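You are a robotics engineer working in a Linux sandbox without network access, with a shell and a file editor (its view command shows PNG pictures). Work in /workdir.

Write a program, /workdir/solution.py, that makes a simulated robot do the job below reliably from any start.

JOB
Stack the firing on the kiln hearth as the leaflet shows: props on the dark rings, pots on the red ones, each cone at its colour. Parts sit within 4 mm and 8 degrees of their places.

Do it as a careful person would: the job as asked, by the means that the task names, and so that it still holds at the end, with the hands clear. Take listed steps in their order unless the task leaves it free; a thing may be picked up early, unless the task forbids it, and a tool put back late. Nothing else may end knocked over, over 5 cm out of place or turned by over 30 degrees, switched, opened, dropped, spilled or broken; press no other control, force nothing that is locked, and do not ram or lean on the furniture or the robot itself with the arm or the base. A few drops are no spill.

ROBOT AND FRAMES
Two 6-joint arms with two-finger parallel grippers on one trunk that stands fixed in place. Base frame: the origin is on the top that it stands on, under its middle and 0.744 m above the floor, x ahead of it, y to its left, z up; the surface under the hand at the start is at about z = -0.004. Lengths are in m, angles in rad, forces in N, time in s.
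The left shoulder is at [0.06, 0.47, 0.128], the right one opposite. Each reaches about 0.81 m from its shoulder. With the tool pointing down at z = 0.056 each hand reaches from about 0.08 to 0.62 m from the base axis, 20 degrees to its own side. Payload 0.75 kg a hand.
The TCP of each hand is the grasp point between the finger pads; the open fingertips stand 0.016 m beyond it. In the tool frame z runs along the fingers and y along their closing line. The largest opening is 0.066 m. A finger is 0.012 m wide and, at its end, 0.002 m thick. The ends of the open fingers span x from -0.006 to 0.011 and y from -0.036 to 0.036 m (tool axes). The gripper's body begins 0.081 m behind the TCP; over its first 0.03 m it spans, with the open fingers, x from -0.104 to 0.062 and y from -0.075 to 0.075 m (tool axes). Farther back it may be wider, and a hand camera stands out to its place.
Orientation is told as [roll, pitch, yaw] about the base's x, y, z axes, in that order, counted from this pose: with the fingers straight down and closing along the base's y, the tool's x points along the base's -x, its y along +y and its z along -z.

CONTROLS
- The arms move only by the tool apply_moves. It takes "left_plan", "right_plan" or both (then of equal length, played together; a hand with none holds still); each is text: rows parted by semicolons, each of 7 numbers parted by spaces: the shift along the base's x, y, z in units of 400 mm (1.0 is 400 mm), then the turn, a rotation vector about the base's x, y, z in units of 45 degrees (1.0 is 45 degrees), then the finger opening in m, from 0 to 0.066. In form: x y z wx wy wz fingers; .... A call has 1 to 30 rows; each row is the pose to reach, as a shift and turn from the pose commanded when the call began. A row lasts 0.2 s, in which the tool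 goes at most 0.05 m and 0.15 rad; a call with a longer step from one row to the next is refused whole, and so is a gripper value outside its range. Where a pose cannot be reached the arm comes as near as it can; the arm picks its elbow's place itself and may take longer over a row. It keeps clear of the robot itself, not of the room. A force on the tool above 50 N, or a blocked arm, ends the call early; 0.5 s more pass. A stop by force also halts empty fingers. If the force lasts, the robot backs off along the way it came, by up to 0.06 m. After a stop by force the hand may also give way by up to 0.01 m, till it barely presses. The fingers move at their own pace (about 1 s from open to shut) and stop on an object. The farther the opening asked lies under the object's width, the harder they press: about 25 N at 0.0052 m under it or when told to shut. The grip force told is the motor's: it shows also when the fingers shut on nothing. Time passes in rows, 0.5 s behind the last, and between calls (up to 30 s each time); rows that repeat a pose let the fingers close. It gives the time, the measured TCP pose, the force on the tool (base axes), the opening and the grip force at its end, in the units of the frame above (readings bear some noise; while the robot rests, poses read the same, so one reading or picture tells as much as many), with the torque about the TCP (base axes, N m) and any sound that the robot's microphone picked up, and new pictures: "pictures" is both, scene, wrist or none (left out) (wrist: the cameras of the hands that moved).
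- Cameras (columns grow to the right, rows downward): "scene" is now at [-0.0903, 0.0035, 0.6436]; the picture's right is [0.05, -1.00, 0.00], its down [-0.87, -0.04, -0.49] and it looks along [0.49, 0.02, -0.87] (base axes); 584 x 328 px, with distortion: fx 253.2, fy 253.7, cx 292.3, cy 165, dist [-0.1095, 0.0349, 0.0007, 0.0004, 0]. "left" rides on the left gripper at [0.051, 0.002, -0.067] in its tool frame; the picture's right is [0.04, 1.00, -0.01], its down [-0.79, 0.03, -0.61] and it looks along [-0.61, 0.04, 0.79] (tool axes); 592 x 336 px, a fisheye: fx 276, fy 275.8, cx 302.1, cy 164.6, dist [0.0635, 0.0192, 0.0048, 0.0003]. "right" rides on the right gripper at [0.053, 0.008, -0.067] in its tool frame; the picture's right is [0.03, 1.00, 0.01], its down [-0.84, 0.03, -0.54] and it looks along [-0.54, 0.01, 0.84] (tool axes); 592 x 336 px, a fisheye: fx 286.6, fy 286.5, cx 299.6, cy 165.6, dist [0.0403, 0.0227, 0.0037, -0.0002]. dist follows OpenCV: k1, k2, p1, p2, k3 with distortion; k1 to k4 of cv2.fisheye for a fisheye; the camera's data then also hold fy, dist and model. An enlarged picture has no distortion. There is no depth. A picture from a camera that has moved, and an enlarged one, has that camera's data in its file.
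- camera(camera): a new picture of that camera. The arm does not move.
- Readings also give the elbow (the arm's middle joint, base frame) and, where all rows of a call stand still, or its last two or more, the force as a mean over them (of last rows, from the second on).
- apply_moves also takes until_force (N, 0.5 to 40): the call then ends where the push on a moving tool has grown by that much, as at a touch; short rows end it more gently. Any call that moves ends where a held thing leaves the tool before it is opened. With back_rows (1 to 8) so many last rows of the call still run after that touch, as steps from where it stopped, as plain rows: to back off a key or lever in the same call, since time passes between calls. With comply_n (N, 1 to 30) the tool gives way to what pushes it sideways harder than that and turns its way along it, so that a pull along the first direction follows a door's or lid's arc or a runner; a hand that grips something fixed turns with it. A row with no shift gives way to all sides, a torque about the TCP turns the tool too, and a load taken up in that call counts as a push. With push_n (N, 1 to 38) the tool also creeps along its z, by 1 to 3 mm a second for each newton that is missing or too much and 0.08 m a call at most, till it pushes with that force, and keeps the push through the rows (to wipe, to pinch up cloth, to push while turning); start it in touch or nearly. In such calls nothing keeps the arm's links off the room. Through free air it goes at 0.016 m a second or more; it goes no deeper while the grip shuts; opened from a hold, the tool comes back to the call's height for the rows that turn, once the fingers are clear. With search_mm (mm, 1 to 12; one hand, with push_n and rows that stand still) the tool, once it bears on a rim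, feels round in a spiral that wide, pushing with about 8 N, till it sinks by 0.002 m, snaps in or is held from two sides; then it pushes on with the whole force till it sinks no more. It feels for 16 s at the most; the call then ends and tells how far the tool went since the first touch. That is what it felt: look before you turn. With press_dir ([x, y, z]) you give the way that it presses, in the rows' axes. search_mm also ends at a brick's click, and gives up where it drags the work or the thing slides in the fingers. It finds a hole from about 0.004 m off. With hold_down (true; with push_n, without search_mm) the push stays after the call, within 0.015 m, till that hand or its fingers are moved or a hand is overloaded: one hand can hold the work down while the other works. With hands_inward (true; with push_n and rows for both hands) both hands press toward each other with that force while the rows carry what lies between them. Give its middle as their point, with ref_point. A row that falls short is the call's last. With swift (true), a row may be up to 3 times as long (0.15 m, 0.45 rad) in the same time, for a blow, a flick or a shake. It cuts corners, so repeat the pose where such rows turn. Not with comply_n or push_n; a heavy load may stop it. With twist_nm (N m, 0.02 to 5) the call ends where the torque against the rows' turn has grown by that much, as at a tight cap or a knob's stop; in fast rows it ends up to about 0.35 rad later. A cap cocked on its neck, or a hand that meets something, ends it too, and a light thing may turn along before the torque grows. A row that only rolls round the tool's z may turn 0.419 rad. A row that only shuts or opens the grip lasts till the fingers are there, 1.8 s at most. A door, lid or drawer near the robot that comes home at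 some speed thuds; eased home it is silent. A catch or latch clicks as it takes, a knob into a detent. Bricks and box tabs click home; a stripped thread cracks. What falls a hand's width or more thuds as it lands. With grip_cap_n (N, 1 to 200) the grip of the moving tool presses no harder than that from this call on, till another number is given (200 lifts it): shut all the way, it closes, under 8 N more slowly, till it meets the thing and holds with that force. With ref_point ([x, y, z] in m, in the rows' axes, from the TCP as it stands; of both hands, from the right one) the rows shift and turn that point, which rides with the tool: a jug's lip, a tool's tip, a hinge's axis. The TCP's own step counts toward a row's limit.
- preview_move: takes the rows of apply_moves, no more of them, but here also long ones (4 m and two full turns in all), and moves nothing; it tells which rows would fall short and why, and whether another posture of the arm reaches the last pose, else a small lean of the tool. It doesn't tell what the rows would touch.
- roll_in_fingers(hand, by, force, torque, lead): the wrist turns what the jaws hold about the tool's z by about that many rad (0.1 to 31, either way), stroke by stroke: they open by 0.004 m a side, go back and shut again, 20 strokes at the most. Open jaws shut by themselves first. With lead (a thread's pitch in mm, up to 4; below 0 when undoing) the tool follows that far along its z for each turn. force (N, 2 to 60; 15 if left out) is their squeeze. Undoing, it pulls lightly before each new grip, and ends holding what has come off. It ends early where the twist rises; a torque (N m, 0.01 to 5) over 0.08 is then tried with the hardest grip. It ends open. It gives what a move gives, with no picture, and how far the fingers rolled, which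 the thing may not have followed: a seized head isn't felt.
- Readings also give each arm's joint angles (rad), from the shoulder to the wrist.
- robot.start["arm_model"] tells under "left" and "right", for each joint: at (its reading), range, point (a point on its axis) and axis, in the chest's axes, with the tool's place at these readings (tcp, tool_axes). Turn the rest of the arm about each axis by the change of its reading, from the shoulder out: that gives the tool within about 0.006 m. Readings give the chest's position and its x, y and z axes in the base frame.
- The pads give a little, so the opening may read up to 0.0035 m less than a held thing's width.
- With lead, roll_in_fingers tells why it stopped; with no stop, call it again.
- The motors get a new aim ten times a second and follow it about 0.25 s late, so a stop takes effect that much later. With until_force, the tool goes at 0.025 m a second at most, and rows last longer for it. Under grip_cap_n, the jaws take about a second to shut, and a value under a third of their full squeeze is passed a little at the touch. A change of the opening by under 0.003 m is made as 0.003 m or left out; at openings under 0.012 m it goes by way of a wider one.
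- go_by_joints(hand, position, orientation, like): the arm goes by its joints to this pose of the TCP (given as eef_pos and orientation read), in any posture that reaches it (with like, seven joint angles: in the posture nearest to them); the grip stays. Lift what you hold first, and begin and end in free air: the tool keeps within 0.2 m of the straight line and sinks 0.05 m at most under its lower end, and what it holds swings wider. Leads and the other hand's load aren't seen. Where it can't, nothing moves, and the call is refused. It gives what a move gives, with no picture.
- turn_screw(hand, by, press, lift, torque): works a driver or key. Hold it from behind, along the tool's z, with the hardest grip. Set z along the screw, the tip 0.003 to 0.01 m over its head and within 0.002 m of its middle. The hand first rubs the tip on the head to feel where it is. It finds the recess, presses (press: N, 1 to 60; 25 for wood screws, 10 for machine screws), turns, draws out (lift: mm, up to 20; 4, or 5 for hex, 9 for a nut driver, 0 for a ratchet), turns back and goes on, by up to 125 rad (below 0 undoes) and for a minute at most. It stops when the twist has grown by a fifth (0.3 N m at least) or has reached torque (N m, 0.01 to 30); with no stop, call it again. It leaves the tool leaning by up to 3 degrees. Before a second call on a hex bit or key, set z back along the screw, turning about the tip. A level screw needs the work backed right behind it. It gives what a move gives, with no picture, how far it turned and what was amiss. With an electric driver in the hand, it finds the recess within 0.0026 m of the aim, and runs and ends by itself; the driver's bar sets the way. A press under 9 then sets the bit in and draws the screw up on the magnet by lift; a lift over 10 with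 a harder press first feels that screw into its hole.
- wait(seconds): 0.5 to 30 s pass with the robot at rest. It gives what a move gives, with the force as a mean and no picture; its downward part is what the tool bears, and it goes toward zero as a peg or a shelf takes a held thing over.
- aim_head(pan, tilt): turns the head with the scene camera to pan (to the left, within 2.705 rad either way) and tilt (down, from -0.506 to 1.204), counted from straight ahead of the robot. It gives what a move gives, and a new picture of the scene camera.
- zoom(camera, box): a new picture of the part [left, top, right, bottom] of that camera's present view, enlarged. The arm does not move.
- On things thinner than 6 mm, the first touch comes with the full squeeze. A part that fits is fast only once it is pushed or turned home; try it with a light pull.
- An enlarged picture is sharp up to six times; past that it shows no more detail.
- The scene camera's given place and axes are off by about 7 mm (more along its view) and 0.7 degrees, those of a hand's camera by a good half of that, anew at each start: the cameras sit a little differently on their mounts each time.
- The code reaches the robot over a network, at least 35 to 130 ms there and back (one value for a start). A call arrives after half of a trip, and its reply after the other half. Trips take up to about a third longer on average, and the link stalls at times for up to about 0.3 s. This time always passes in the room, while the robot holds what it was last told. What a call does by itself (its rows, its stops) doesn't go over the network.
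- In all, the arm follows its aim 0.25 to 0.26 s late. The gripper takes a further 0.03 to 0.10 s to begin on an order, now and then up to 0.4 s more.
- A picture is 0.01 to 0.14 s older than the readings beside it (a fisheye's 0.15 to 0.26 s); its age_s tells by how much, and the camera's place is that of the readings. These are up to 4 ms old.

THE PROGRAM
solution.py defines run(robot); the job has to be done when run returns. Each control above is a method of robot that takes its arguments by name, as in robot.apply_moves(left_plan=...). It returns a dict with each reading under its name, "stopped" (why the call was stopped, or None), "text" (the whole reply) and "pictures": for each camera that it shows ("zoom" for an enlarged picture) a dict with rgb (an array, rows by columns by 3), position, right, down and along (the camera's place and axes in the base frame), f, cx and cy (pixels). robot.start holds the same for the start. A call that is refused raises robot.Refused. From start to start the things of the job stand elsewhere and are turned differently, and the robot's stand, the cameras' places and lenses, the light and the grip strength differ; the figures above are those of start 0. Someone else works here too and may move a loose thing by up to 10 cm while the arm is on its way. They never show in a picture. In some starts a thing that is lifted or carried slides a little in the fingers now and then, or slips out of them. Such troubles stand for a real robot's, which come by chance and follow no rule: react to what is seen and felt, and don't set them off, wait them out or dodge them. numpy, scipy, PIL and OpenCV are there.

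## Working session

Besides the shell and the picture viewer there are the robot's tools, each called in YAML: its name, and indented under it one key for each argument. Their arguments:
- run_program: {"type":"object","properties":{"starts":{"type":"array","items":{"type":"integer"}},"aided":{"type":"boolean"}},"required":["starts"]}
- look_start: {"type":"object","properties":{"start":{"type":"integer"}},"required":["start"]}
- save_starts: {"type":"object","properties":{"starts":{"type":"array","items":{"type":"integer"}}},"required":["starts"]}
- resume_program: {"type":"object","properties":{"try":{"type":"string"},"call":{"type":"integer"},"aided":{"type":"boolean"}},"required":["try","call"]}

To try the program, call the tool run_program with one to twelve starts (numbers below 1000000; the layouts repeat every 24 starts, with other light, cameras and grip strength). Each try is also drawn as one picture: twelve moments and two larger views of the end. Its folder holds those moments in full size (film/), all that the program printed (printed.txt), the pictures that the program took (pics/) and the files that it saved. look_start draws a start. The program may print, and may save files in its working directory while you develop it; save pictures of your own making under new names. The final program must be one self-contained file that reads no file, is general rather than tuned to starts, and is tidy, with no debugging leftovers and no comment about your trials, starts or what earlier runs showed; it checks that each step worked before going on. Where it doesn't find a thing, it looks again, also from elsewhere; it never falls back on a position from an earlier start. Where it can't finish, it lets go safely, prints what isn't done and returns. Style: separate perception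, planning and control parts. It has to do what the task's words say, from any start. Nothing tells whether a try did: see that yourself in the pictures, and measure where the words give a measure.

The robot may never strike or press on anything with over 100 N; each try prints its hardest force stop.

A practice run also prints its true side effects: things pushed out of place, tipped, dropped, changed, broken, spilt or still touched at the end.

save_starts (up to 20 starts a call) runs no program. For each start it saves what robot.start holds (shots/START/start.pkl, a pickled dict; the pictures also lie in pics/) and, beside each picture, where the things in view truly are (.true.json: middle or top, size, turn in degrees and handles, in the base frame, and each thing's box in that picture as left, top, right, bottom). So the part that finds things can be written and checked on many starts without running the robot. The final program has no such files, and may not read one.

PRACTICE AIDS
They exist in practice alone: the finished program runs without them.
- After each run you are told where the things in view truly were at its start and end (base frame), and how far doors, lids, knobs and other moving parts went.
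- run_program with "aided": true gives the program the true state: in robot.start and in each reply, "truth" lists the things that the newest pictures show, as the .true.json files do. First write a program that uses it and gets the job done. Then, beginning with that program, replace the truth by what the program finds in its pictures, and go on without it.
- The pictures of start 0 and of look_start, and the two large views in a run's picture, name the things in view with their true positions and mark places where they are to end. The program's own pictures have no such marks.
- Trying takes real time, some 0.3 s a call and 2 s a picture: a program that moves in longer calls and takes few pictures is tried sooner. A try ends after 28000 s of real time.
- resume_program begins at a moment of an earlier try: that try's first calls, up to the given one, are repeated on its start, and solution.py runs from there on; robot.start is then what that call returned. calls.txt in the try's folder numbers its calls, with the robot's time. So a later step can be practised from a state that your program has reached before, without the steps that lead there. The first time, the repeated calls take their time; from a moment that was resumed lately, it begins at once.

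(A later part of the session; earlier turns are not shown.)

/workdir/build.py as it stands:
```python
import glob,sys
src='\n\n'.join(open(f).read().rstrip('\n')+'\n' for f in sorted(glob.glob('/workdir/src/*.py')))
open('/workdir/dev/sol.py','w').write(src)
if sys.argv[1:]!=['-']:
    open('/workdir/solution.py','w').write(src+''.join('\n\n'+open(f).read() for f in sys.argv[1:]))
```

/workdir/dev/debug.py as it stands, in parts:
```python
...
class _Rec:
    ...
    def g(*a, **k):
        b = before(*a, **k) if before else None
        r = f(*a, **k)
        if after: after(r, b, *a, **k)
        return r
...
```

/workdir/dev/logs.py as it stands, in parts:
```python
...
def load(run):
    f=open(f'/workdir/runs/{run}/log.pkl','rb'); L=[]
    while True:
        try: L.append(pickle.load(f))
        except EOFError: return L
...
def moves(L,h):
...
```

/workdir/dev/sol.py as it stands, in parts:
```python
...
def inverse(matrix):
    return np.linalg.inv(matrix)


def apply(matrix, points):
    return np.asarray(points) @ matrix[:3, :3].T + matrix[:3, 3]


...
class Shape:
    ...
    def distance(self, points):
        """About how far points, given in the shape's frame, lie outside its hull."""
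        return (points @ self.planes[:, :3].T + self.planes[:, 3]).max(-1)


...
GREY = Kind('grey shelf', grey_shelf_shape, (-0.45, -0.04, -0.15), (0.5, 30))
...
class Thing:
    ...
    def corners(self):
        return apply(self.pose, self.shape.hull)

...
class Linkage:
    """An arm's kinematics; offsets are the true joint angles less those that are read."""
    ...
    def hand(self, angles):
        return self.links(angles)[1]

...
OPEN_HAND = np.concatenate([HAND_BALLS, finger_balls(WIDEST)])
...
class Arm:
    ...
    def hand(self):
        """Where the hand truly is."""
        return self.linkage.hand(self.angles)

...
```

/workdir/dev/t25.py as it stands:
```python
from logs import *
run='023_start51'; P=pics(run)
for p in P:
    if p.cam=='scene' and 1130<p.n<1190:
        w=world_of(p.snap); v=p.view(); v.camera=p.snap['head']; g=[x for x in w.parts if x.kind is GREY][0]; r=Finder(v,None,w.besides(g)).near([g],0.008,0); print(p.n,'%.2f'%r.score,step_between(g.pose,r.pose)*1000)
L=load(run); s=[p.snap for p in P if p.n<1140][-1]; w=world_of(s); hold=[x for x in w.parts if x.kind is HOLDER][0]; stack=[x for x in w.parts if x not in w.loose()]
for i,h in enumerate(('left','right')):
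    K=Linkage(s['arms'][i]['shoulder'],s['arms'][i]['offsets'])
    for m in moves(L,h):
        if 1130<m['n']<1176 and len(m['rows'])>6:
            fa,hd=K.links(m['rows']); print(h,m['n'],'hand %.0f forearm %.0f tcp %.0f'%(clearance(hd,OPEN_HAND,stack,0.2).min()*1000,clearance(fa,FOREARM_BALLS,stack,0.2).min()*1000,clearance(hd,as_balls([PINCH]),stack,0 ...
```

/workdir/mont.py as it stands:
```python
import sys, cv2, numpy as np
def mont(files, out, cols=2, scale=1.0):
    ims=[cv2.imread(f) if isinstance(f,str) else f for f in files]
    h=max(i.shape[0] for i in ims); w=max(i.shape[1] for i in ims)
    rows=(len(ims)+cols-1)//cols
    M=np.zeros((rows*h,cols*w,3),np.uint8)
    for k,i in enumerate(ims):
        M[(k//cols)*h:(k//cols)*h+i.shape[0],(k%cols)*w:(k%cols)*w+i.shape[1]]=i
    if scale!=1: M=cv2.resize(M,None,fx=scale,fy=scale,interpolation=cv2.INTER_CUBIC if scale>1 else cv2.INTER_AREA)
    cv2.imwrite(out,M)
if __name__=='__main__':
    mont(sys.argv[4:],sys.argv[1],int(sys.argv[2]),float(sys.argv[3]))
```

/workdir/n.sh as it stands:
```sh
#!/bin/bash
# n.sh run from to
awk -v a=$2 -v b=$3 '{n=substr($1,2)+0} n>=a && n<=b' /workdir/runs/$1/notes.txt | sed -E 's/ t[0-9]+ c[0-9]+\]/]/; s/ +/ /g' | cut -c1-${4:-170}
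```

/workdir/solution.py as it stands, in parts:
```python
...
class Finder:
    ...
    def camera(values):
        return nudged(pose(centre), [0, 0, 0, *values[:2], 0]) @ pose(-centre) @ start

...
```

```bash
cd /workdir/dev; cat >> t25.py <<'EOF'
print('----'); np.set_printoptions(precision=0)
K=Linkage(s['arms'][0]['shoulder'],s['arms'][0]['offsets']); g=[x for x in w.parts if x.kind is GREY][0]; print(g.corners[g.corners[:,2]>0.155]*1000)
for m in moves(L,'left'):
    if m['n'] in (1163,1175):
        for q in m['rows'][(3 if m['n']==1163 else 8):(13 if m['n']==1163 else 17)]:
            hd=K.hand(q); d=g.shape.distance(apply(inverse(g.pose)@hd,OPEN_HAND[:,:3]))-OPEN_HAND[:,3]; print(m['n'],hd[:3,3]*1000,'x',hd[:3,0]*10,'z',hd[:3,2]*10,'%.0f'%(d.min()*1000),OPEN_HAND[d.argmin()]*1000,q*100)
EOF
python3 t25.py | sed -n '/----/,$p'; grep -E "^(1162|1163|1174|1175)\b" ../runs/023_start51/calls.txt | cut -c1-80
```

```text
----
[[ 315. -115.  159.]
 [ 341.  107.  159.]
 [ 431. -129.  159.]
 [ 457.   93.  159.]]
1163 [328. 463. 274.] x [-10.   2.  -0.] z [  0.  -0. -10.] 273 [ -27.  -66. -116.   12.] [ -2. -30. 173.  -0. 169.   4.]
1163 [339. 439. 268.] x [-10.   3.  -0.] z [  0.  -0. -10.] 249 [-27. -66. -90.  12.] [-10. -27. 172.  -1. 166.   5.]
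1163 [348. 414. 262.] x [-9.  3. -1.] z [  1.  -0. -10.] 224 [-27. -66. -90.  12.] [-18. -23. 171.  -1. 162.   6.]
1163 [354. 387. 255.] x [-9.  4. -1.] z [  1.  -0. -10.] 198 [-27. -66. -90.  12.] [-26. -20. 170.  -1. 159.   7.]
1163 [358. 358. 249.] x [-9.  5. -1.] z [  1.  -0. -10.] 171 [-27. -66. -90.  12.] [-34. -17. 169.  -2. 156.   9.]
1163 [359. 329. 241.] x [-8.  6. -1.] z [  1.  -1. -10.] 151 [-26. -71. -66.   0.] [-42. -13. 168.  -2. 152.  10.]
1163 [357. 299. 234.] x [-8.  6. -1.] z [  1.  -1. -10.] 127 [-26. -67. -50.   0.] [-50. -10. 167.  -2. 149.  11.]
1163 [352. 268. 226.] x [-7.  7. -1.] z [  1.  -1. -10.] 107 [-19. -58. -32.   0.] [-58.  -7. 166.  -3. 146.  12.]
1163 [344. 237. 218.] x [-6.  8. -1.] z [  1.  -1. -10.] 85 [-15. -51. -22.   0.] [-66.  -4. 165.  -3. 142.  13.]
1163 [332. 207. 209.] x [-6.  8. -1.] z [  1.  -1. -10.] 64 [-12. -47. -13.   0.] [-74.  -0. 164.  -3. 139.  14.]
1175 [294.  17. 241.] x [-7.  7. -2.] z [  1.  -1. -10.] 65 [  8. -34.  16.   0.] [-109.   48.   85.    4.  167.  -36.]
1175 [310.  22. 236.] x [-7.  7. -2.] z [  1.  -1. -10.] 59 [  8. -34.  16.   0.] [-107.   49.   85.    5.  167.  -43.]
1175 [325.  28. 230.] x [-8.  6. -2.] z [  1.  -1. -10.] 54 [ 8. 34. 16.  0.] [-104.   51.   84.    6.  166.  -51.]
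1175 [341.  34. 225.] x [-9.  5. -2.] z [  1.  -1. -10.] 49 [ 8. 34. 16.  0.] [-101.   52.   84.    7.  165.  -59.]
1175 [356.  40. 220.] x [-9.  4. -2.] z [  2.  -1. -10.] 43 [ 8. 34. 16.  0.] [-99.  53.  84.   9. 165. -67.]
1175 [371.  48. 214.] x [-9.  3. -2.] z [  2.  -1. -10.] 38 [ 8. 34. 16.  0.] [-96.  54.  83.  10. 164. -75.]
1175 [386.  56. 209.] x [-10.   2.  -2.] z [  2.  -0. -10.] 33 [ 8. 34. 16.  0.] [-93.  56.  83.  11. 163. -83.]
1175 [395.  61. 206.] x [-10.   1.  -2.] z [  2.  -0. -10.] 29 [ 8. 34. 16.  0.] [-92.  56.  83.  12. 163. -88.]
1175 [398.  62. 205.] x [-10.   1.  -2.] z [  2.  -0. -10.] 28 [ 8. 34. 16.  0.] [-91.  57.  83.  12. 163. -89.]
1162 1754.9 s zoom
1163 1760.3 s apply_moves
1174 1775.1 s apply_moves
1175 1779.2 s apply_moves
```

```bash
cd /workdir/dev; cat > replay.py <<'EOF'
from logs import *
run,a,b,name=sys.argv[1],int(sys.argv[2]),int(sys.argv[3]),sys.argv[4]
C=[(n,f,k) for n,f,k,r,s in load(run) if a<n<=b and f!='zoom']
open('/workdir/solution.py','w').write('C=%r\ndef run(robot):\n    for n,f,k in [(0,"wait",dict(seconds=0.5))]+C:\n        r=getattr(robot,f)(**k); t=robot.camera(camera="scene")["truth"]\n        print(n,[str(x)[:120] for x in t if %r in str(x)[:60]])\n'%(C,name))
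EOF
python3 replay.py 023_start51 1162 1176 grey; sed -i 's/str(x)\[:120\]/x.get("middle")/' ../solution.py
```

```text
(no output)
```

resume_program:
  try: "023_start51"
  call: 1162
  aided: true

```text
start 51: the program ran to its end; ended at 1780 s after 24 calls; force stops 0; side effects: kn plaque is still touched; picture: runs/024_start51/film.png
truly, at the start (base frame, m): short prop middle [0.128, -0.113, 0.015], turned 51.0 degrees; short prop middle [0.193, 0.076, 0.015], turned -155.0 degrees; short prop middle [0.167, -0.031, 0.015], turned -67.0 degrees; tall prop middle [0.243, -0.05, 0.022], turned -127.0 degrees; tall prop middle [0.141, 0.101, 0.022], turned 117.0 degrees; tall prop middle [0.26, -0.198, 0.022], turned -124.0 degrees; beige kiln shelf middle [0.245, 0.298, 0.007], turned -90.0 degrees; grey kiln shelf middle [0.424, 0.276, 0.006], turned -101.0 degrees; tasting cup middle [0.413, -0.205, 0.011], turned 0.0 degrees; tasting cup middle [0.112, -0.332, 0.011], turned 71.0 degrees; tasting cup middle [0.417, -0.269, 0.011], turned -15.0 degrees; tasting cup middle [0.298, -0.436, 0.011], turned -119.0 degrees; bud vase middle [0.502, -0.304, 0.018], turned -90.0 degrees; bud vase middle [0.254, 0.01, 0.018], turned -1.0 degrees; salt jar middle [0.309, -0.273, 0.01], turned -95.0 degrees; salt jar lid middle [0.502, -0.181, 0.004], turned 60.0 degrees
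truly, at the end (base frame, m): short prop middle [0.382, -0.106, 0.056], turned 109.0 degrees; short prop middle [0.359, 0.089, 0.056], turned 178.0 degrees; tall prop middle [0.443, 0.08, 0.118], turned -89.0 degrees; tall prop middle [0.362, 0.09, 0.118], turned 143.0 degrees; tall prop middle [0.383, -0.106, 0.118], turned 124.0 degrees; beige kiln shelf middle [0.396, -0.009, 0.083], turned -95.0 degrees; grey kiln shelf middle [0.393, -0.01, 0.153], turned -96.0 degrees; tasting cup middle [0.422, -0.048, 0.051], turned -36.0 degrees; tasting cup middle [0.429, 0.02, 0.051], turned -77.0 degrees; tasting cup middle [0.354, -0.042, 0.051], turned 36.0 degrees; tasting cup middle [0.363, 0.029, 0.051], turned -107.0 degrees; bud vase middle [0.4, 0.048, 0.114], turned 119.0 degrees; bud vase middle [0.386, -0.068, 0.114], turned 61.0 degrees; salt jar middle [0.386, -0.079, 0.175], turned 0.0 degrees; salt jar lid middle [0.493, -0.191, 0.004], turned 66.0 degrees; cone plaque middle [0.399, 0.062, 0.184], turned -96.0 degrees
0 [None]
1163 [None]
1164 [None]
1166 [None]
1168 [None]
1169 [None]
1170 [None]
1171 [None]
1172 [None]
1173 [None]
1174 [None]
1175 [None]
```

```bash
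cd /workdir
(./n.sh 023_start49 767 830 130; ./n.sh 023_start57 662 677 130) | grep -E "spread|held|steer"; python3 mont.py pics/a.png 4 0.5 runs/023_start49/o0{77[0-9],81[0-9],844}.jpg runs/023_start57/o06{6[5-9],7[0-9]}.jpg
```

```text
[778] steer 20.0/1.3 11.9/0.7 5.6/0.4 3.8/0.5 2.2/0.2 0.5/1.0
[779] spread 0.0 -> 8.6 force 33 [0.4 1.1 0.1] [-0. -0. -0.4]
[780] spread 25.6 -> 25.6 force 0 [0.4 0.5 0.3] [ 0.2 -0.2 0. ]
[807] steer 20.4/0.9 11.3/0.7 6.5/0.3 3.4/0.5 1.7/0.5 0.4/0.2
[808] spread 0.0 -> 17.1 force 33 [0.4 1.3 0.4] [-0.1 -0.2 -0.2]
[814] held orange cone 0.86 [-0.3 0.1 -0.2] [ 0.6 0.7 -0.4]
[816] held orange cone 0.86 [-0.1 0.1 -0.1] [ 0.1 0.1 -0. ]
[821] steer 13.9/1.0 8.3/2.0 5.9/3.1 3.6/1.2 2.0/0.3 0.6/0.5
[822] spread 36.1 -> 36.1 force 0 [ 0.2 -0.6 -1.1] [-0.2 -0. 0.1]
[671] steer 19.3/1.3 10.5/0.4 5.6/0.1 2.6/0.4 1.5/0.5 -0.8/0.4
[672] spread 0.0 -> 17.3 force 28 [-0.3 0.2 -0. ] [ 0. -0. 0.]
[677] held orange cone 0.91 [ -1.1 6.8 -13.2] [14.8 2.4 0.5]
[677] TROUBLE the orange cone cannot be put down as it is held
[677] TROUBLE the orange cone cannot be put down as it is held
[677] TROUBLE the orange cone cannot be put down as it is held
[677] TROUBLE the orange cone cannot be put down as it is held
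[677] TROUBLE the orange cone cannot be put down as it is held
```

View /workdir/pics/a.png

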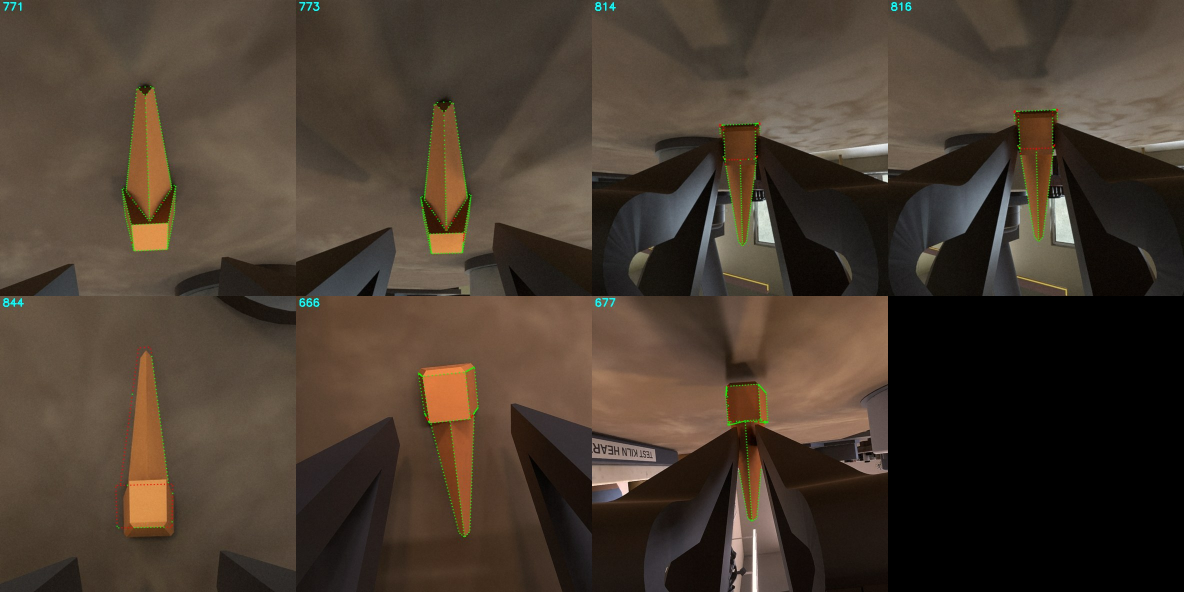

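```bash
cd /workdir && python3 build.py && wc -l solution.py src/* && cat src/00_head.py src/12_kinds.py src/22_world.py
```

```text
  2078 solution.py
   102 src/00_head.py
   122 src/10_shapes.py
    89 src/11_parts.py
    76 src/12_kinds.py
   106 src/13_robot.py
   221 src/20_vision.py
   272 src/21_finding.py
   189 src/22_world.py
    36 src/23_calibration.py
   324 src/30_planning.py
   217 src/40_control.py
   147 src/45_handling.py
   153 src/50_job.py
  4132 total
"""Stack a firing on the kiln hearth as its leaflet shows."""

from contextlib import suppress
from dataclasses import dataclass, replace
from functools import partial
from itertools import cycle, permutations, product

import cv2
import numpy as np
from scipy.optimize import least_squares, linear_sum_assignment
from scipy.sparse.csgraph import dijkstra
from scipy.spatial import ConvexHull
from scipy.spatial.transform import Rotation

MM = 0.001
DEG = np.pi / 180
UP = np.array([0.0, 0.0, 1.0])


# ======================================================================================
# Geometry: poses are 4 x 4 matrices, lengths are in metres
# ======================================================================================

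def pose(position=(0, 0, 0), rotation=np.eye(3)):
    position = np.asarray(position, float)
    matrix = np.zeros(np.broadcast_shapes(position.shape[:-1], rotation.shape[:-2]) + (4, 4))
    matrix[..., :3, :3], matrix[..., :3, 3], matrix[..., 3, 3] = rotation, position, 1
    return matrix


def about(axis, angle):
    """Rotation matrices about the x, y or z axis, for one angle or for many."""
    i, j = (axis + 1) % 3, (axis + 2) % 3
    matrix = np.zeros(np.shape(angle) + (3, 3))
    matrix[..., axis, axis] = 1
    matrix[..., i, i] = matrix[..., j, j] = np.cos(angle)
    matrix[..., j, i], matrix[..., i, j] = np.sin(angle), -np.sin(angle)
    return matrix


rot_x, rot_y, rot_z = (partial(about, axis) for axis in range(3))


def turn(rotation_vector):
    return cv2.Rodrigues(np.array(rotation_vector, float))[0]


def turn_of(rotation):
    return Rotation.from_matrix(rotation).as_rotvec()


def upright(x, y, z, yaw=0.0):
    return pose((x, y, z), rot_z(yaw))


def yaw_of(matrix):
    return np.arctan2(matrix[1, 0], matrix[0, 0])


def tilt_of(matrix):
    return np.arccos(np.clip(matrix[2, 2], -1, 1))


def all_round(count):
    """So many angles, spread evenly over a full turn."""
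    return np.arange(count) * 2 * np.pi / count


def inverse(matrix):
    return np.linalg.inv(matrix)


def apply(matrix, points):
    return np.asarray(points) @ matrix[:3, :3].T + matrix[:3, 3]


def apply_each(matrices, points):
    """The same points under each of many poses."""
    return points @ matrices[:, :3, :3].swapaxes(1, 2) + matrices[:, None, :3, 3]


def shifted(matrix, offset):
    return pose(offset) @ matrix


def nudged(matrix, step):
    """The pose shifted by step[:3] and turned about its own origin by step[3:6]."""
    return pose(matrix[:3, 3] + step[:3], turn(step[3:6]) @ matrix[:3, :3])


def step_between(start, end):
    """The step with which nudged() leads from one pose to the other."""
    rotation = end[..., :3, :3] @ start[..., :3, :3].swapaxes(-1, -2)
    return np.concatenate([end[..., :3, 3] - start[..., :3, 3], turn_of(rotation)], -1)


def length(vectors):
    return np.linalg.norm(vectors, axis=-1)


def unit(vectors):
    return vectors / np.maximum(length(vectors), 1e-12)[..., None]
@dataclass(frozen=True, eq=False)
class Kind:
    """A sort of thing.

    colour: its colour features less those of the hearth's top. grip: how high above its foot the
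    fingertips take it, and how wide it is there along its x, in millimetres."""
    name: str
    build: object
    colour: tuple = (0, 0, 0)
    grip: tuple = None
    count: int = 1
    round: bool = False


HEARTH, LEAFLET, ROBOT = Kind('hearth', hearth_shape), Kind('leaflet', leaflet_shape), Kind('robot', None)
SHORT = Kind('short prop', prop_shape(SHORT_PROP), (-0.56, 0.13, 0.24), (30, 26), 3, True)
TALL = Kind('tall prop', prop_shape(TALL_PROP), (-0.8, -0.04, -0.17), (42, 26), 3, True)
CUP = Kind('cup', cup_shape, (-0.95, -0.17, -0.37), (22, 43), 4, True)
VASE = Kind('vase', vase_shape, (-0.56, -0.21, -0.02), (21, 38), 2, True)
JAR = Kind('jar', jar_shape, (-0.93, 0.39, 0.18), (20, 50), 1, True)
LID = Kind('lid', lid_shape, (-0.41, 0.36, 0.22), (16, 16), 1, True)
BEIGE = Kind('beige shelf', beige_shelf_shape, (-0.21, 0.13, 0.25), (0.5, 30))
GREY = Kind('grey shelf', grey_shelf_shape, (-0.45, -0.04, -0.15), (0.5, 30))
HOLDER = Kind('cone holder', holder_shape, (-0.3, 0.15, 0.12), (3, 36))
CONES = (Kind('orange cone', cone_shape, (-0.55, 0.38, 0.55), (10.3, 18)),
         Kind('purple cone', cone_shape, (-0.65, 0.2, -0.39), (10.3, 18)),
         Kind('yellow cone', cone_shape, (-0.45, 0.07, 0.58), (10.3, 18)))
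PROPS, SHELVES = (SHORT, TALL), (BEIGE, GREY)
SMALL_KINDS = (CUP, VASE, JAR, LID, TALL, SHORT, HOLDER) + CONES


@dataclass(eq=False)
class Seat:
    """The place for one part, in millimetres in the frame of its base: another seat, or the hearth."""
    kind: Kind
    offset: tuple
    base: object = None


def leaflet_steps():
    """The seats of each step of the leaflet, in its order."""
    def seats(kind, spots, z, base=None):
        return [Seat(kind, (*spot, z), base) for spot in spots]

    beige = Seat(BEIGE, (0, 0, HEARTH_TOP + SHORT_PROP))
    grey = Seat(GREY, (0, 0, HEARTH_TOP + SHORT_PROP + SHELF_TOP + TALL_PROP))
    jar, holder = Seat(JAR, (*JAR_SPOT, SHELF_TOP), grey), Seat(HOLDER, (*HOLDER_SPOT, SHELF_TOP), grey)
    return [seats(SHORT, PROP_SPOTS, HEARTH_TOP), seats(CUP, CUP_SPOTS, HEARTH_TOP), [beige],
            seats(TALL, PROP_SPOTS, SHELF_TOP, beige), seats(VASE, VASE_SPOTS, SHELF_TOP, beige), [grey],
            [jar], [holder], [Seat(LID, (0, 0, JAR_TOP - LID_PLUG), jar)],
            [Seat(kind, (*spot, SOCKET_FLOOR), holder) for kind, spot in zip(CONES, SOCKET_SPOTS)]]


@dataclass(eq=False)
class Thing:
    """One thing, with the middle of its foot as its origin; score tells how well it was seen."""
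    kind: Kind
    shape: Shape
    pose: np.ndarray
    score: float = 0.0

    @property
    def middle(self):
        return apply(self.pose, self.shape.middle)

    @property
    def corners(self):
        return apply(self.pose, self.shape.hull)

    @property
    def fallen(self):
        return tilt_of(self.pose) > 15 * DEG

    def moved(self, step):
        """A copy shifted by step[:3] and turned about its middle by step[3:]."""
        return replace(self, pose=nudged(pose(self.middle), step) @ pose(-self.middle) @ self.pose)
PLAY, SHELF_PLAY = (2.9 * MM, 5 * DEG), (2.3 * MM, 1.2 * DEG)


class Trouble(Exception):
    """A step did not work out."""


class World:
    """What is known of the table and of the things on it."""

    def __init__(self, view):
        """Take stock from a view of the whole table; this also corrects the view's camera."""
        self.hearth, self.scale = find_hearth(view)
        if self.hearth.score < FOUND:
            raise Trouble('the hearth is not to be seen')
        level_camera(view, [self.hearth])
        self.shapes = {kind: kind.build(self.scale) for kind in (HEARTH,) + SHELVES + SMALL_KINDS}
        self.white = Finder(view).colour(self.hearth)
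        self.backdrop = np.median(view.features[view.rgb.any(-1)], 0) - self.white
        self.leaflet, self.parts, self.last_seen = find_leaflet(view, self.hearth), [], {}
        self.steps = leaflet_steps()
        self.seats = [seat for step in self.steps for seat in step]
        self.discover(view, self.white)
        level_camera(view, [self.hearth] + [part for part in self.parts
                                            if part.kind not in SHELVES and part.score > 0.8])
        self.revise(view, self.parts)
        self.discover(view, self.white)
        self.rack = [replace(part, pose=upright(*apply(part.pose, (0, side * 0.03, 0))[:2], self.table + 5 * MM,
                                                yaw_of(part.pose)))
                     for part in self.parts if part.kind in SHELVES for side in SIDES]

    @property
    def table(self):
        return self.hearth.pose[2, 3]

    def besides(self, *excluded):
        return [thing for thing in [self.hearth, self.leaflet] + self.parts + ROBOT_BODY if thing not in excluded]

    def base(self, seat):
        """The thing that bears a seat, or will do so."""
        return self.hearth if seat.base is None else self.occupant(seat.base) or self.phantom(seat.base)

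    def offset(self, seat):
        return pose(np.array(seat.offset) * MM * self.scale)

    def plumb(self, seat):
        """Where a seat would be if everything beneath it sat exactly right."""
        return self.hearth.pose if seat is None else self.plumb(seat.base) @ self.offset(seat)

    def places(self, seat):
        """A seat as its base has it; on a shelf, the part should also stand plumb over the hearth."""
        base = self.base(seat)
        return [base.pose @ self.offset(seat)] + ([self.plumb(seat)] if base.kind in SHELVES else [])

    def goal(self, seat):
        places = self.places(seat)
        return nudged(places[0], 0.4 * step_between(places[0], places[-1]))

    def phantom(self, seat):
        return Thing(seat.kind, self.shapes[seat.kind], self.goal(seat))

    def occupant(self, seat):
        """The part of the right kind that is at or about a seat, or None."""
        place = self.plumb(seat)[:3, 3]
        return next((part for part in self.parts
                     if part.kind is seat.kind and length(part.pose[:3, 3] - place) < 0.03), None)

    def misfit(self, seat):
        """By how far, and by what angle, the part at a seat is off."""
        part = self.occupant(seat)
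        if part is None:
            return np.inf, np.inf
        steps = step_between(np.array(self.places(seat)), part.pose)
        return length(steps[:, :3]).max(), tilt_of(part.pose) if part.kind.round else length(steps[:, 3:]).max()

    def open_steps(self):
        """The steps whose parts are not built over yet."""
        first = 0
        for index, step in enumerate(self.steps):
            if step[0].kind in SHELVES and self.occupant(step[0]):
                first = index + any(self.occupant(seat) for seat in self.seats if seat.base is step[0])
        return self.steps[first:]

    def unfilled(self, seats):
        return [seat for seat in seats
                if (np.array(self.misfit(seat)) > (SHELF_PLAY if seat.kind in SHELVES else PLAY)).any()]

    def pending(self):
        """The seats that are to be filled next."""
        return next(filter(None, map(self.unfilled, self.open_steps())), [])

    def uppermost(self):
        """The stacked parts that are not built over."""
        return [self.occupant(seat) for step in self.open_steps() for seat in step if self.occupant(seat)]

    def loose(self):
        seated = [self.occupant(seat) for seat in self.seats]
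        return [part for part in self.parts if part not in seated]

    def seat_for(self, part):
        return next(seat for seat in self.seats if seat.kind is part.kind and self.occupant(seat) in (None, part))

    def to_come(self, seat):
        """What will have been added to the stack by the time of a seat's step."""
        return [self.phantom(other) for other in self.seats[:self.seats.index(seat)]
                if other.kind is not seat.kind and not self.occupant(other)]

    def missing(self):
        """How many parts of each kind are not known."""
        counts = {kind: kind.count - sum(part.kind is kind for part in self.parts) for kind in SHELVES + SMALL_KINDS}
        return {kind: count for kind, count in counts.items() if count > 0}

    def discover(self, view, white, screens=()):
        """Add the missing parts that a view shows."""
        def finder():
            return Finder(view, white, self.besides() + list(screens))

        for kind in self.missing():
            if kind in SHELVES:
                guesses = standing(kind, self.shapes[kind], (0.35, 0), self.table + 0.01)
                shelf = Finder(view, white, screens).shelf(guesses, 0.55)
                self.parts += [shelf] if shelf.score > FOUND else []
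        raised = [top_of(thing) for thing in self.besides() if thing.kind in (HEARTH,) + SHELVES]
        for needed, floor in product((SURE, FOUND), [Floor(self.table, self.backdrop, on_open_table)] + raised):
            finds = [find for kind, count in self.missing().items() if kind not in SHELVES
                     for find in self.search(finder(), kind, count, floor)]
            for find in sorted(finds, key=lambda thing: -credit(thing)):
                if find.kind in self.missing() and not any(overlap(find, thing) for thing in self.besides()):
                    find = finder().refine(find, 2 * MM, 0)
                    self.parts += [find] if credit(find) > needed else []

    def search(self, finder, kind, count, floor):
        """Candidates for small parts of one kind that stand on a floor, or else lie there."""
        def stood(point):
            return finder.near(standing(kind, shape, point, floor.level), shape.extent, 0)

        def fallen(point):
            return best(finder.near(side, shape.extent, MM, 0.03) for side in lying(kind, shape, point, floor.level))

        shape, finds = self.shapes[kind], []
        seeds = finder.seeds(kind, floor, shape.height / 2, 40)
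        for match, points, enough in ((stood, seeds, SURE), (fallen, seeds[:count + 20], LIKELY)):
            for point in points:
                settled = [find for find in finds if credit(find) > enough]
                spot = Thing(kind, shape, upright(*point[:2], floor.level))
                if len(settled) < count and not any(overlap(spot, part) for part in self.parts + settled):
                    find = match(point)
                    finds += [] if any(overlap(find, other) for other in settled) else [find]
        return [find for find in finds if credit(find) > 0.4]

    def revise(self, view, parts):
        """Correct the places of parts from a view of the scene camera, and forget those that are gone."""
        for part in list(parts):
            finder = Finder(view, self.white, self.besides(part))
            if finder.outline(part).exposure < 0.45:
                continue
            if part.kind in SHELVES and part in self.loose():
                seen = finder.shelf([part], 8 * MM)
            else:
                seen = best([finder.refine(part, 2 * MM, 0), finder.near([part], 8 * MM, 0)])
            if seen.score > FOUND:
                part.pose, part.score = seen.pose, seen.score
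            else:
                self.forget(part)

    def read_tabs(self, view, holder):
        """Give each socket of the holder to the cone that has the colour of its tab."""
        tabs = apply(holder.pose, np.array([(TAB_X, y, HOLDER_TOP) for _, y in SOCKET_SPOTS]) * MM * self.scale)
        hues = colour_features(view.sample(view.project(tabs)))[:, 1:]
        order = max(permutations(CONES), key=lambda kinds: np.sum(hues * [kind.colour[1:] for kind in kinds]))
        for seat, kind in zip(self.steps[-1], order):
            seat.kind = kind

    def forget(self, part):
        self.parts.remove(part)
        self.last_seen[part.kind] = part.middle

    def rescale(self, hearth_pose, scale):
        """Move and stretch everything with the hearth; returns what this does to any pose."""
        stretch, to_hearth = scale / self.scale, inverse(self.hearth.pose)

        def carry(matrix):
            local = to_hearth @ matrix
            return hearth_pose @ pose(local[:3, 3] * stretch, local[:3, :3])

        self.scale, self.shapes = scale, {kind: kind.build(scale) for kind in self.shapes}
        for thing in self.besides(*ROBOT_BODY) + self.rack:
            thing.pose, thing.shape = carry(thing.pose), self.shapes.get(thing.kind, thing.shape)
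        return carry
```

```bash
cd /workdir && cat src/30_planning.py
```

```text
# ======================================================================================
# Planning: grips, routes and the choice of the next move
# ======================================================================================

LEANS = np.array([0, 10, 20, 30, 40, 45, 50, 60, 75, 90, 105, 120, 130, 135, 140, 160, 180]) * DEG
LEANS = np.r_[-LEANS[-2:0:-1], LEANS]
STEEPEST = 56 * DEG
CANTS = np.array([-11, -5, 0, 5, 11]) * DEG
HOVER, STAND_OFF, ROOMY, WARY = 0.02, 0.065, 0.025, 0.04


def backed(hand, distance):
    return hand @ pose(-distance * UP)


def clearance(poses, balls, things, cap=ROOMY):
    """For each pose, how near the balls (x, y, z, radius) that ride on it come to any thing."""
    points, least = apply_each(poses, balls[:, :3]), np.full((len(poses), len(balls)), cap)
    radii, slack = np.broadcast_to(balls[:, 3], least.shape), cap + balls[:, 3].max()
    low, high = points.min((0, 1)), points.max((0, 1))
    for thing in things:
        corners = thing.corners
        bounds = corners.min(0) - slack, corners.max(0) + slack
        if (bounds[0] < high).all() and (bounds[1] > low).all():
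            near = np.ones(least.shape, bool)
            for axis in range(3):
                near &= (points[..., axis] > bounds[0][axis]) & (points[..., axis] < bounds[1][axis])
            distances = thing.shape.distance(apply(inverse(thing.pose), points[near])) - radii[near]
            least[near] = np.minimum(least[near], distances)
    return least.min(1)


def lowest(poses, balls):
    return (apply_each(poses, balls[:, :3])[..., 2] - balls[:, 3]).min(1)


def as_balls(points):
    return np.c_[points, np.zeros(len(points))]


def finger_balls(opening):
    return as_balls(np.concatenate([points + [0, side * opening / 2, 0] for side, points in zip(SIDES, FINGER_POINTS)]))


OPEN_HAND = np.concatenate([HAND_BALLS, finger_balls(WIDEST)])


@dataclass
class Move:
    """One arm takes a part (grip is the hand's pose in its frame) to a seat, or aside."""
    cost: float
    arm: object = None
    part: Thing = None
    grip: np.ndarray = None
    goal: np.ndarray = None
    seat: Seat = None


def cheapest(moves):
    return min(moves, key=lambda move: move.cost, default=Move(np.inf))


def handiest(costs):
    return costs[0] < costs.min() + 6


class Planner:
    """Chooses moves and ways. failures holds poses of the hand that are better not tried again."""

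    def __init__(self, world, arms):
        self.world, self.arms = world, arms
        self.failures = []

    def width(self, part):
        return part.kind.grip[1] * MM * self.world.scale

    def opening(self, part):
        return min(self.width(part) + 17 * MM, WIDEST)

    def grips(self, part):
        """Poses of the hand in a part's frame, by the closing line of the fingers and by lean."""
        spins = np.pi / 2 + all_round(24 if part.kind.round else 4 if part.kind in CONES else 2)
        cants = [0] if part.kind.round or part.kind in SHELVES else CANTS
        lines = np.array([rot_z(spin) @ rot_x(cant) for spin, cant in product(spins, cants)])
        heights = part.kind.grip[0] * MM * self.world.scale + 5 * MM * np.abs(np.sin(LEANS) * np.cos(LEANS))
        heights = heights + np.abs(lines[:, 2:, 1]) * self.width(part) / 2
        points = heights[..., None] * UP + 2.5 * MM * np.sin(LEANS)[:, None] * lines[:, None, :, 0]
        return pose(points, lines[:, None] @ pointing(0, LEANS)) @ pose(-PINCH)

    def room(self, arm, part, angles, things):
        """How near the arm comes to anything, with its fingers open to take a part."""
        forearms, hands = arm.linkage.links(angles)
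        level = (hands @ pose(PINCH))[:, 2, 3].min() + (0.03 if part.kind in SHELVES else -2 * MM)
        tall = [thing for thing in things if thing.corners[:, 2].max() > level]
        return np.min([clearance(hands, finger_balls(self.opening(part)), tall),
                       clearance(hands, HAND_BALLS, things) - 2 * MM,
                       lowest(hands, HAND_BALLS) - self.world.table - 2 * MM,
                       clearance(forearms, FOREARM_BALLS, things)], 0)

    def grip_costs(self, arm, part, placements, grips, things, wanted=True, least=3 * MM):
        """How awkward each grip is at each placement of a part; infinite where it cannot be had."""
        hands = (np.array(placements)[:, None, None] @ grips).reshape(-1, 4, 4)
        leans, costs = np.arccos(-hands[:, 2, 2].clip(-1, 1)), np.full(len(hands), np.inf)
        wanted = np.tile(np.broadcast_to(wanted, grips.shape[:-2]).ravel(), len(placements))
        usable = np.flatnonzero(wanted & (leans < STEEPEST))
        if part.kind not in SHELVES:
            foot = apply(placements[0], part.shape.hull)[:, 2].min()
            usable = usable[lowest(hands[usable], finger_balls(self.opening(part))) > foot + least - 2.5 * MM]
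        angles = arm.linkage.angles(np.array([hands[usable], shifted(hands[usable], HOVER * UP)]
                                             + [backed(hands[usable], share * STAND_OFF) for share in (0.45, 1)]))
        reachable = leeway(angles).min(0) > 0
        usable, angles = usable[reachable], angles[:, reachable]
        if len(usable):
            room = self.room(arm, part, angles.reshape(-1, 6), things).reshape(4, -1).min(0)
            costs[usable] = np.where(room < least, np.inf, 0.03 / np.maximum(room, MM) + (leans[usable] / 0.45) ** 2
                                     + 0.15 / (0.05 + leeway(angles).min(0)) + 0.06 * angles[0, :, 5] ** 2)
            costs[usable] += 200 * (WARY - clearance(hands[usable], OPEN_HAND, ROBOT_BODY, WARY))
            for failure in self.failures:
                costs[usable] += 3 * (length(step_between(failure, hands[usable]) / ([0.03] * 3 + [0.45] * 3)) < 1)
        askew = (grips[..., 2, 1] / 0.08) ** 2 + (0 if part.kind.round else 4 * grips[..., 1, 1] ** 2)
        return costs.reshape((len(placements),) + grips.shape[:-2]) + askew

    def taking(self, arm, part, placements, things, wanted=True):
        grips = self.grips(part)
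        if part.kind in SHELVES + (HOLDER,):
            own = clearance(grips.reshape(-1, 4, 4), HAND_BALLS, [replace(part, pose=pose())])
            wanted = wanted & (own > 4 * MM).reshape(grips.shape[:2])
        return self.grip_costs(arm, part, placements, grips, things, wanted)

    def putting(self, arm, part, placements, things, wanted=np.ones((1, 1), bool)):
        """Like taking(), but a round part may be put down turned any way."""
        if part.kind.round:
            return self.taking(arm, part, placements, things, wanted.any(0)).min(1, keepdims=True)
        return self.taking(arm, part, placements, things, wanted)

    def release(self, arm, part, grip, goals):
        """The handiest of some goals for a part that is in the hand; a round one may be turned."""
        spins = pose(rotation=rot_z(all_round(48 if part.kind.round else 1)))
        goals = (np.array(goals)[:, None] @ spins).reshape(-1, 4, 4)
        costs = self.grip_costs(arm, part, goals, grip[None, None], self.world.besides(part), least=-2 * MM).ravel()
        if np.isinf(costs.min()):
            raise Trouble(f'the {part.kind.name} cannot be put down as it is held')
        return goals[costs.argmin()]

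    def refuge(self, arm, part, grip):
        """A free place on the table for a part that is in the hand."""
        return self.release(arm, part, grip, [upright(x, y, self.world.table, yaw) for x, y, _ in self.free_spots(part)
                                              for yaw in all_round(1 if part.kind.round else 12)])

    def free_spots(self, part, avoided=()):
        """Roomy places on the table, those between the arms first."""
        grid = np.array(list(product(np.arange(0.03, 0.48, 0.015), np.arange(-0.42, 0.33, 0.015), [self.world.table + 0.01])))
        room = clearance(pose(grid), np.zeros((1, 4)), self.world.besides(part) + self.world.rack + BASE_PLATES, 0.13) - part.shape.radius
        for thing in avoided:
            room[length(grid - thing.middle) < 0.14] = 0
        merit = np.where(room > 0.022, np.minimum(room, 0.06) - 0.12 * length(grid[:, :2] - (0.15, 0)), -np.inf)
        spots = []
        while len(spots) < 10 and np.isfinite(merit.max()):
            spots.append(grid[merit.argmax()])
            merit[length(grid - spots[-1]) < 0.055] = -np.inf
        return spots

    def move_from(self, costs, arm, part, goals):
        index = np.unravel_index(costs.argmin(), costs.shape)
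        return Move(costs[index], arm, part, self.grips(part)[index[1:]], goals[index[0]])

    def direct(self, part, seat):
        things, goals = self.world.besides(part), [self.world.goal(seat)]
        return replace(cheapest(
            self.move_from(self.taking(arm, part, [part.pose], things) + self.putting(arm, part, goals, things), arm, part, goals)
            for arm in self.arms), seat=seat)

    def aside(self, part, seat, avoided=()):
        """The best move to a free spot, for going on to a seat from there."""
        things = self.world.besides(part)
        later = things + self.world.to_come(seat)
        takes = {arm: self.taking(arm, part, [part.pose], things) for arm in self.arms}
        puts = {arm: self.putting(arm, part, [self.world.goal(seat)], later) for arm in self.arms}
        moves = []
        for x, y, _ in self.free_spots(part, avoided):
            goals = upright(x, y, self.world.table, all_round(1 if part.kind.round else 12))
            onward = [(self.taking(arm, part, goals, later, handiest(put)) + put).min((1, 2), keepdims=True)
                      for arm, put in puts.items()]
            for arm, take in takes.items():
                costs = take + self.putting(arm, part, goals, things, handiest(take)) + np.min(onward, 0).clip(0, 50)
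                moves.append(self.move_from(costs, arm, part, goals))
        return cheapest(moves)

    def stand_up(self, part):
        """The best move that turns a fallen part toward upright, or else lays it where that can be done."""
        things, tilt = self.world.besides(part), tilt_of(part.pose)
        axis = unit(np.cross(part.pose[:3, 2], UP)) if tilt < 170 * DEG else part.pose[:3, 0]
        takes, moves = {arm: self.taking(arm, part, [part.pose], things) for arm in self.arms}, []
        rises = (part.pose @ self.grips(part))[..., 2, :]
        level = (np.abs(rises[..., 1]) < 0.3) & (rises[..., 2] < -np.cos(STEEPEST))
        angles = [0, min(tilt, 93 * DEG), tilt - np.pi if part.kind in PROPS else min(tilt - 8 * DEG, 85 * DEG)]
        rotations = np.concatenate([rot_z(all_round(12)) @ turn(angle * axis) @ part.pose[:3, :3] for angle in angles])
        toppling = 15 * length(rotations[12:, None, None, :2, 2]) * (tilt < 135 * DEG)
        for spot in self.free_spots(part)[:6]:
            laid, turned = np.split(part.shape.resting(rotations, spot, self.world.table), [12])
            puts = {arm: self.taking(arm, part, turned, things, level) + toppling for arm in self.arms}
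            onward = [(self.taking(arm, part, laid, things, np.isfinite(put).any(0)) + put.min(0)).min((1, 2), keepdims=True)
                      for arm, put in puts.items()]
            for arm, take in takes.items():
                lay = self.taking(arm, part, laid, things, handiest(take))
                moves += [self.move_from(take + puts[arm], arm, part, turned),
                          self.move_from(take + lay + np.min(onward, 0) + 2, arm, part, laid)]
        return cheapest(moves)

    def tidy(self):
        """A move that deals with a part which has fallen over, or onto something; or None."""
        for part in self.world.parts:
            perched = part in self.world.loose() and part.pose[2, 3] > self.world.table + 5 * MM
            if part.kind not in SHELVES and (part.fallen or perched):
                move = self.stand_up(part) if part.fallen else self.aside(part, self.world.seat_for(part))
                move = move if np.isfinite(move.cost) else self.unblock(part)
                if np.isfinite(move.cost):
                    return move
        return None

    def least_cost(self, part, placement, things):
        return min(self.taking(arm, part, [placement], things).min() for arm in self.arms)

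    def unblock(self, part):
        """A move that takes the nearest loose neighbour away from a part."""
        neighbours = [other for other in self.world.loose() if other is not part and other.kind not in SHELVES]
        for other in sorted(neighbours, key=lambda thing: length(thing.middle - part.middle)):
            if length(other.middle - part.middle) < 0.14:
                move = self.aside(other, self.world.seat_for(other), [part])
                if np.isfinite(move.cost):
                    return move
        return Move(np.inf)

    def rescue(self, step):
        """A move that takes away a part which this step would put out of reach."""
        built = self.world.besides(*self.world.loose()) + [self.world.phantom(seat) for seat in step]
        for part in self.world.loose():
            if part.kind not in SHELVES + (step[0].kind,) and self.least_cost(part, part.pose, built) > 7:
                now = self.least_cost(part, part.pose, self.world.besides(*self.world.loose()))
                if now < self.least_cost(part, part.pose, built) - 1:
                    move = self.aside(part, self.world.seat_for(part))
                    move = move if np.isfinite(move.cost) else self.unblock(part)
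                    if np.isfinite(move.cost):
                        return move
        return None

    def first_seat(self, seats):
        """The seat to fill first: the one left if the handiest is taken away again and again."""
        fixed, ghosts = self.world.besides(*self.world.loose()), {seat: self.world.phantom(seat) for seat in seats}
        while len(ghosts) > 1:
            del ghosts[min(ghosts, key=lambda seat: self.least_cost(
                ghosts[seat], ghosts[seat].pose, fixed + [ghosts[other] for other in ghosts if other is not seat]))]
        return next(iter(ghosts))

    def next_move(self, seats):
        """The next move toward filling some seats."""
        taken = [seat for seat in seats if self.world.occupant(seat)]
        seat = taken[0] if taken else self.first_seat(seats)
        parts = [self.world.occupant(seat)] if taken else [part for part in self.world.loose() if part.kind is seat.kind]
        rivals = [seat] + [other for other in seats if other.kind is seat.kind and other is not seat]
        moves = [[self.direct(part, rival) for part in parts] for rival in rivals[:len(parts)]]
        if not moves:
            raise Trouble(f'no {seat.kind.name} is to be found')
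        move = moves[0][linear_sum_assignment([[min(move.cost, 15) for move in row] for row in moves])[1][0]]
        if move.cost > 12:
            move = cheapest(moves[0] + [self.aside(part, seat) for part in parts])
        if np.isinf(move.cost):
            move = cheapest(self.unblock(part) for part in parts)
        if np.isinf(move.cost):
            raise Trouble(f'no {seat.kind.name} can be taken to its place')
        return move

    def route(self, arm, goal, opening, load=None, ignored=()):
        """Joint angles to pass, one after the other, on a clear way to a pose of the hand.

        load holds points, in the hand's frame, of what it carries."""
        ends, things = np.array([arm.hand, goal]), self.world.besides(*ignored)
        balls = np.concatenate([HAND_BALLS, finger_balls(opening)] + ([] if load is None else [as_balls(load)]))

        def room(angles):
            forearms, hands = arm.linkage.links(angles)
            return np.array([np.minimum(clearance(hands, balls, things), clearance(forearms, FOREARM_BALLS, things)),
                             np.minimum(lowest(hands, balls) - self.world.table - 0.06, ROOMY)])

        def penalty(start, end):
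            angles = np.linspace(start, end, 3 + int((np.abs(end - start) * (LEVERS + 0.08)).sum() / 0.02))
            hands, found = arm.linkage.hand(angles), room(angles)
            away = length(hands[:, None, :3, 3] - ends[:, :3, 3])
            wanted = np.minimum((at_ends[:, None] + np.array([0.15, 0.7])[:, None, None] * away).min(2), ROOMY)
            if found[0].min() < min(at_ends[0].min() - MM, 4 * MM):
                return np.inf
            return 40 * np.maximum(wanted - found - MM, 0).max()

        inward = unit((arm.linkage.shoulder[:3, 3] - ends[:, :3, 3]) * [1, 1, 0])
        vias = arm.linkage.angles(np.array([shifted(end, rise * UP + pull * way) for end, way in zip(ends, inward)
                                            for rise in (0.03, 0.06, 0.1, 0.16, 0.24) for pull in (0, 0.03, 0.1, 0.22)]))
        vias = vias[(leeway(vias) > 0) & (room(vias)[0] > 5 * MM)]
        nodes = np.concatenate([[arm.angles, arm.linkage.angles(goal)], vias])
        at_ends, checked = room(nodes[:2]), set()
        costs = length((nodes[:, None] - nodes) * LEVERS) + 0.04
        while True:
            totals, before = dijkstra(costs, indices=0, return_predecessors=True)
            if np.isinf(totals[1]):
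                raise Trouble(f'there is no clear way for the {arm.name} arm')
            path = [1]
            while path[0] != 0:
                path.insert(0, before[path[0]])
            fresh = set(zip(path, path[1:])) - checked
            if not fresh:
                return nodes[path[1:]]
            for start, end in fresh:
                costs[start, end] += penalty(nodes[start], nodes[end])
            checked |= fresh

    def vantage(self, arm, target, yaw, distance, height, lean):
        """A safe pose of the hand, about as given, from which its camera sees a point; or None."""
        hand = pose(np.r_[target[:2] - distance * rot_z(yaw)[:2, 0], height], pointing(yaw, lean))
        inward = unit((arm.linkage.shoulder[:3, 3] - hand[:3, 3]) * [1, 1, 0])
        for pull in np.arange(0, 0.25, 0.02):
            position = hand[:3, 3] + pull * inward
            hands = pose([position], pointing(np.arctan2(*(target - position)[1::-1]), lean))
            if leeway(arm.linkage.angles(hands)) > 0.12 and clearance(hands, OPEN_HAND, self.world.besides(), 0.06) > 0.05:
                return hands[0]
        return None
```

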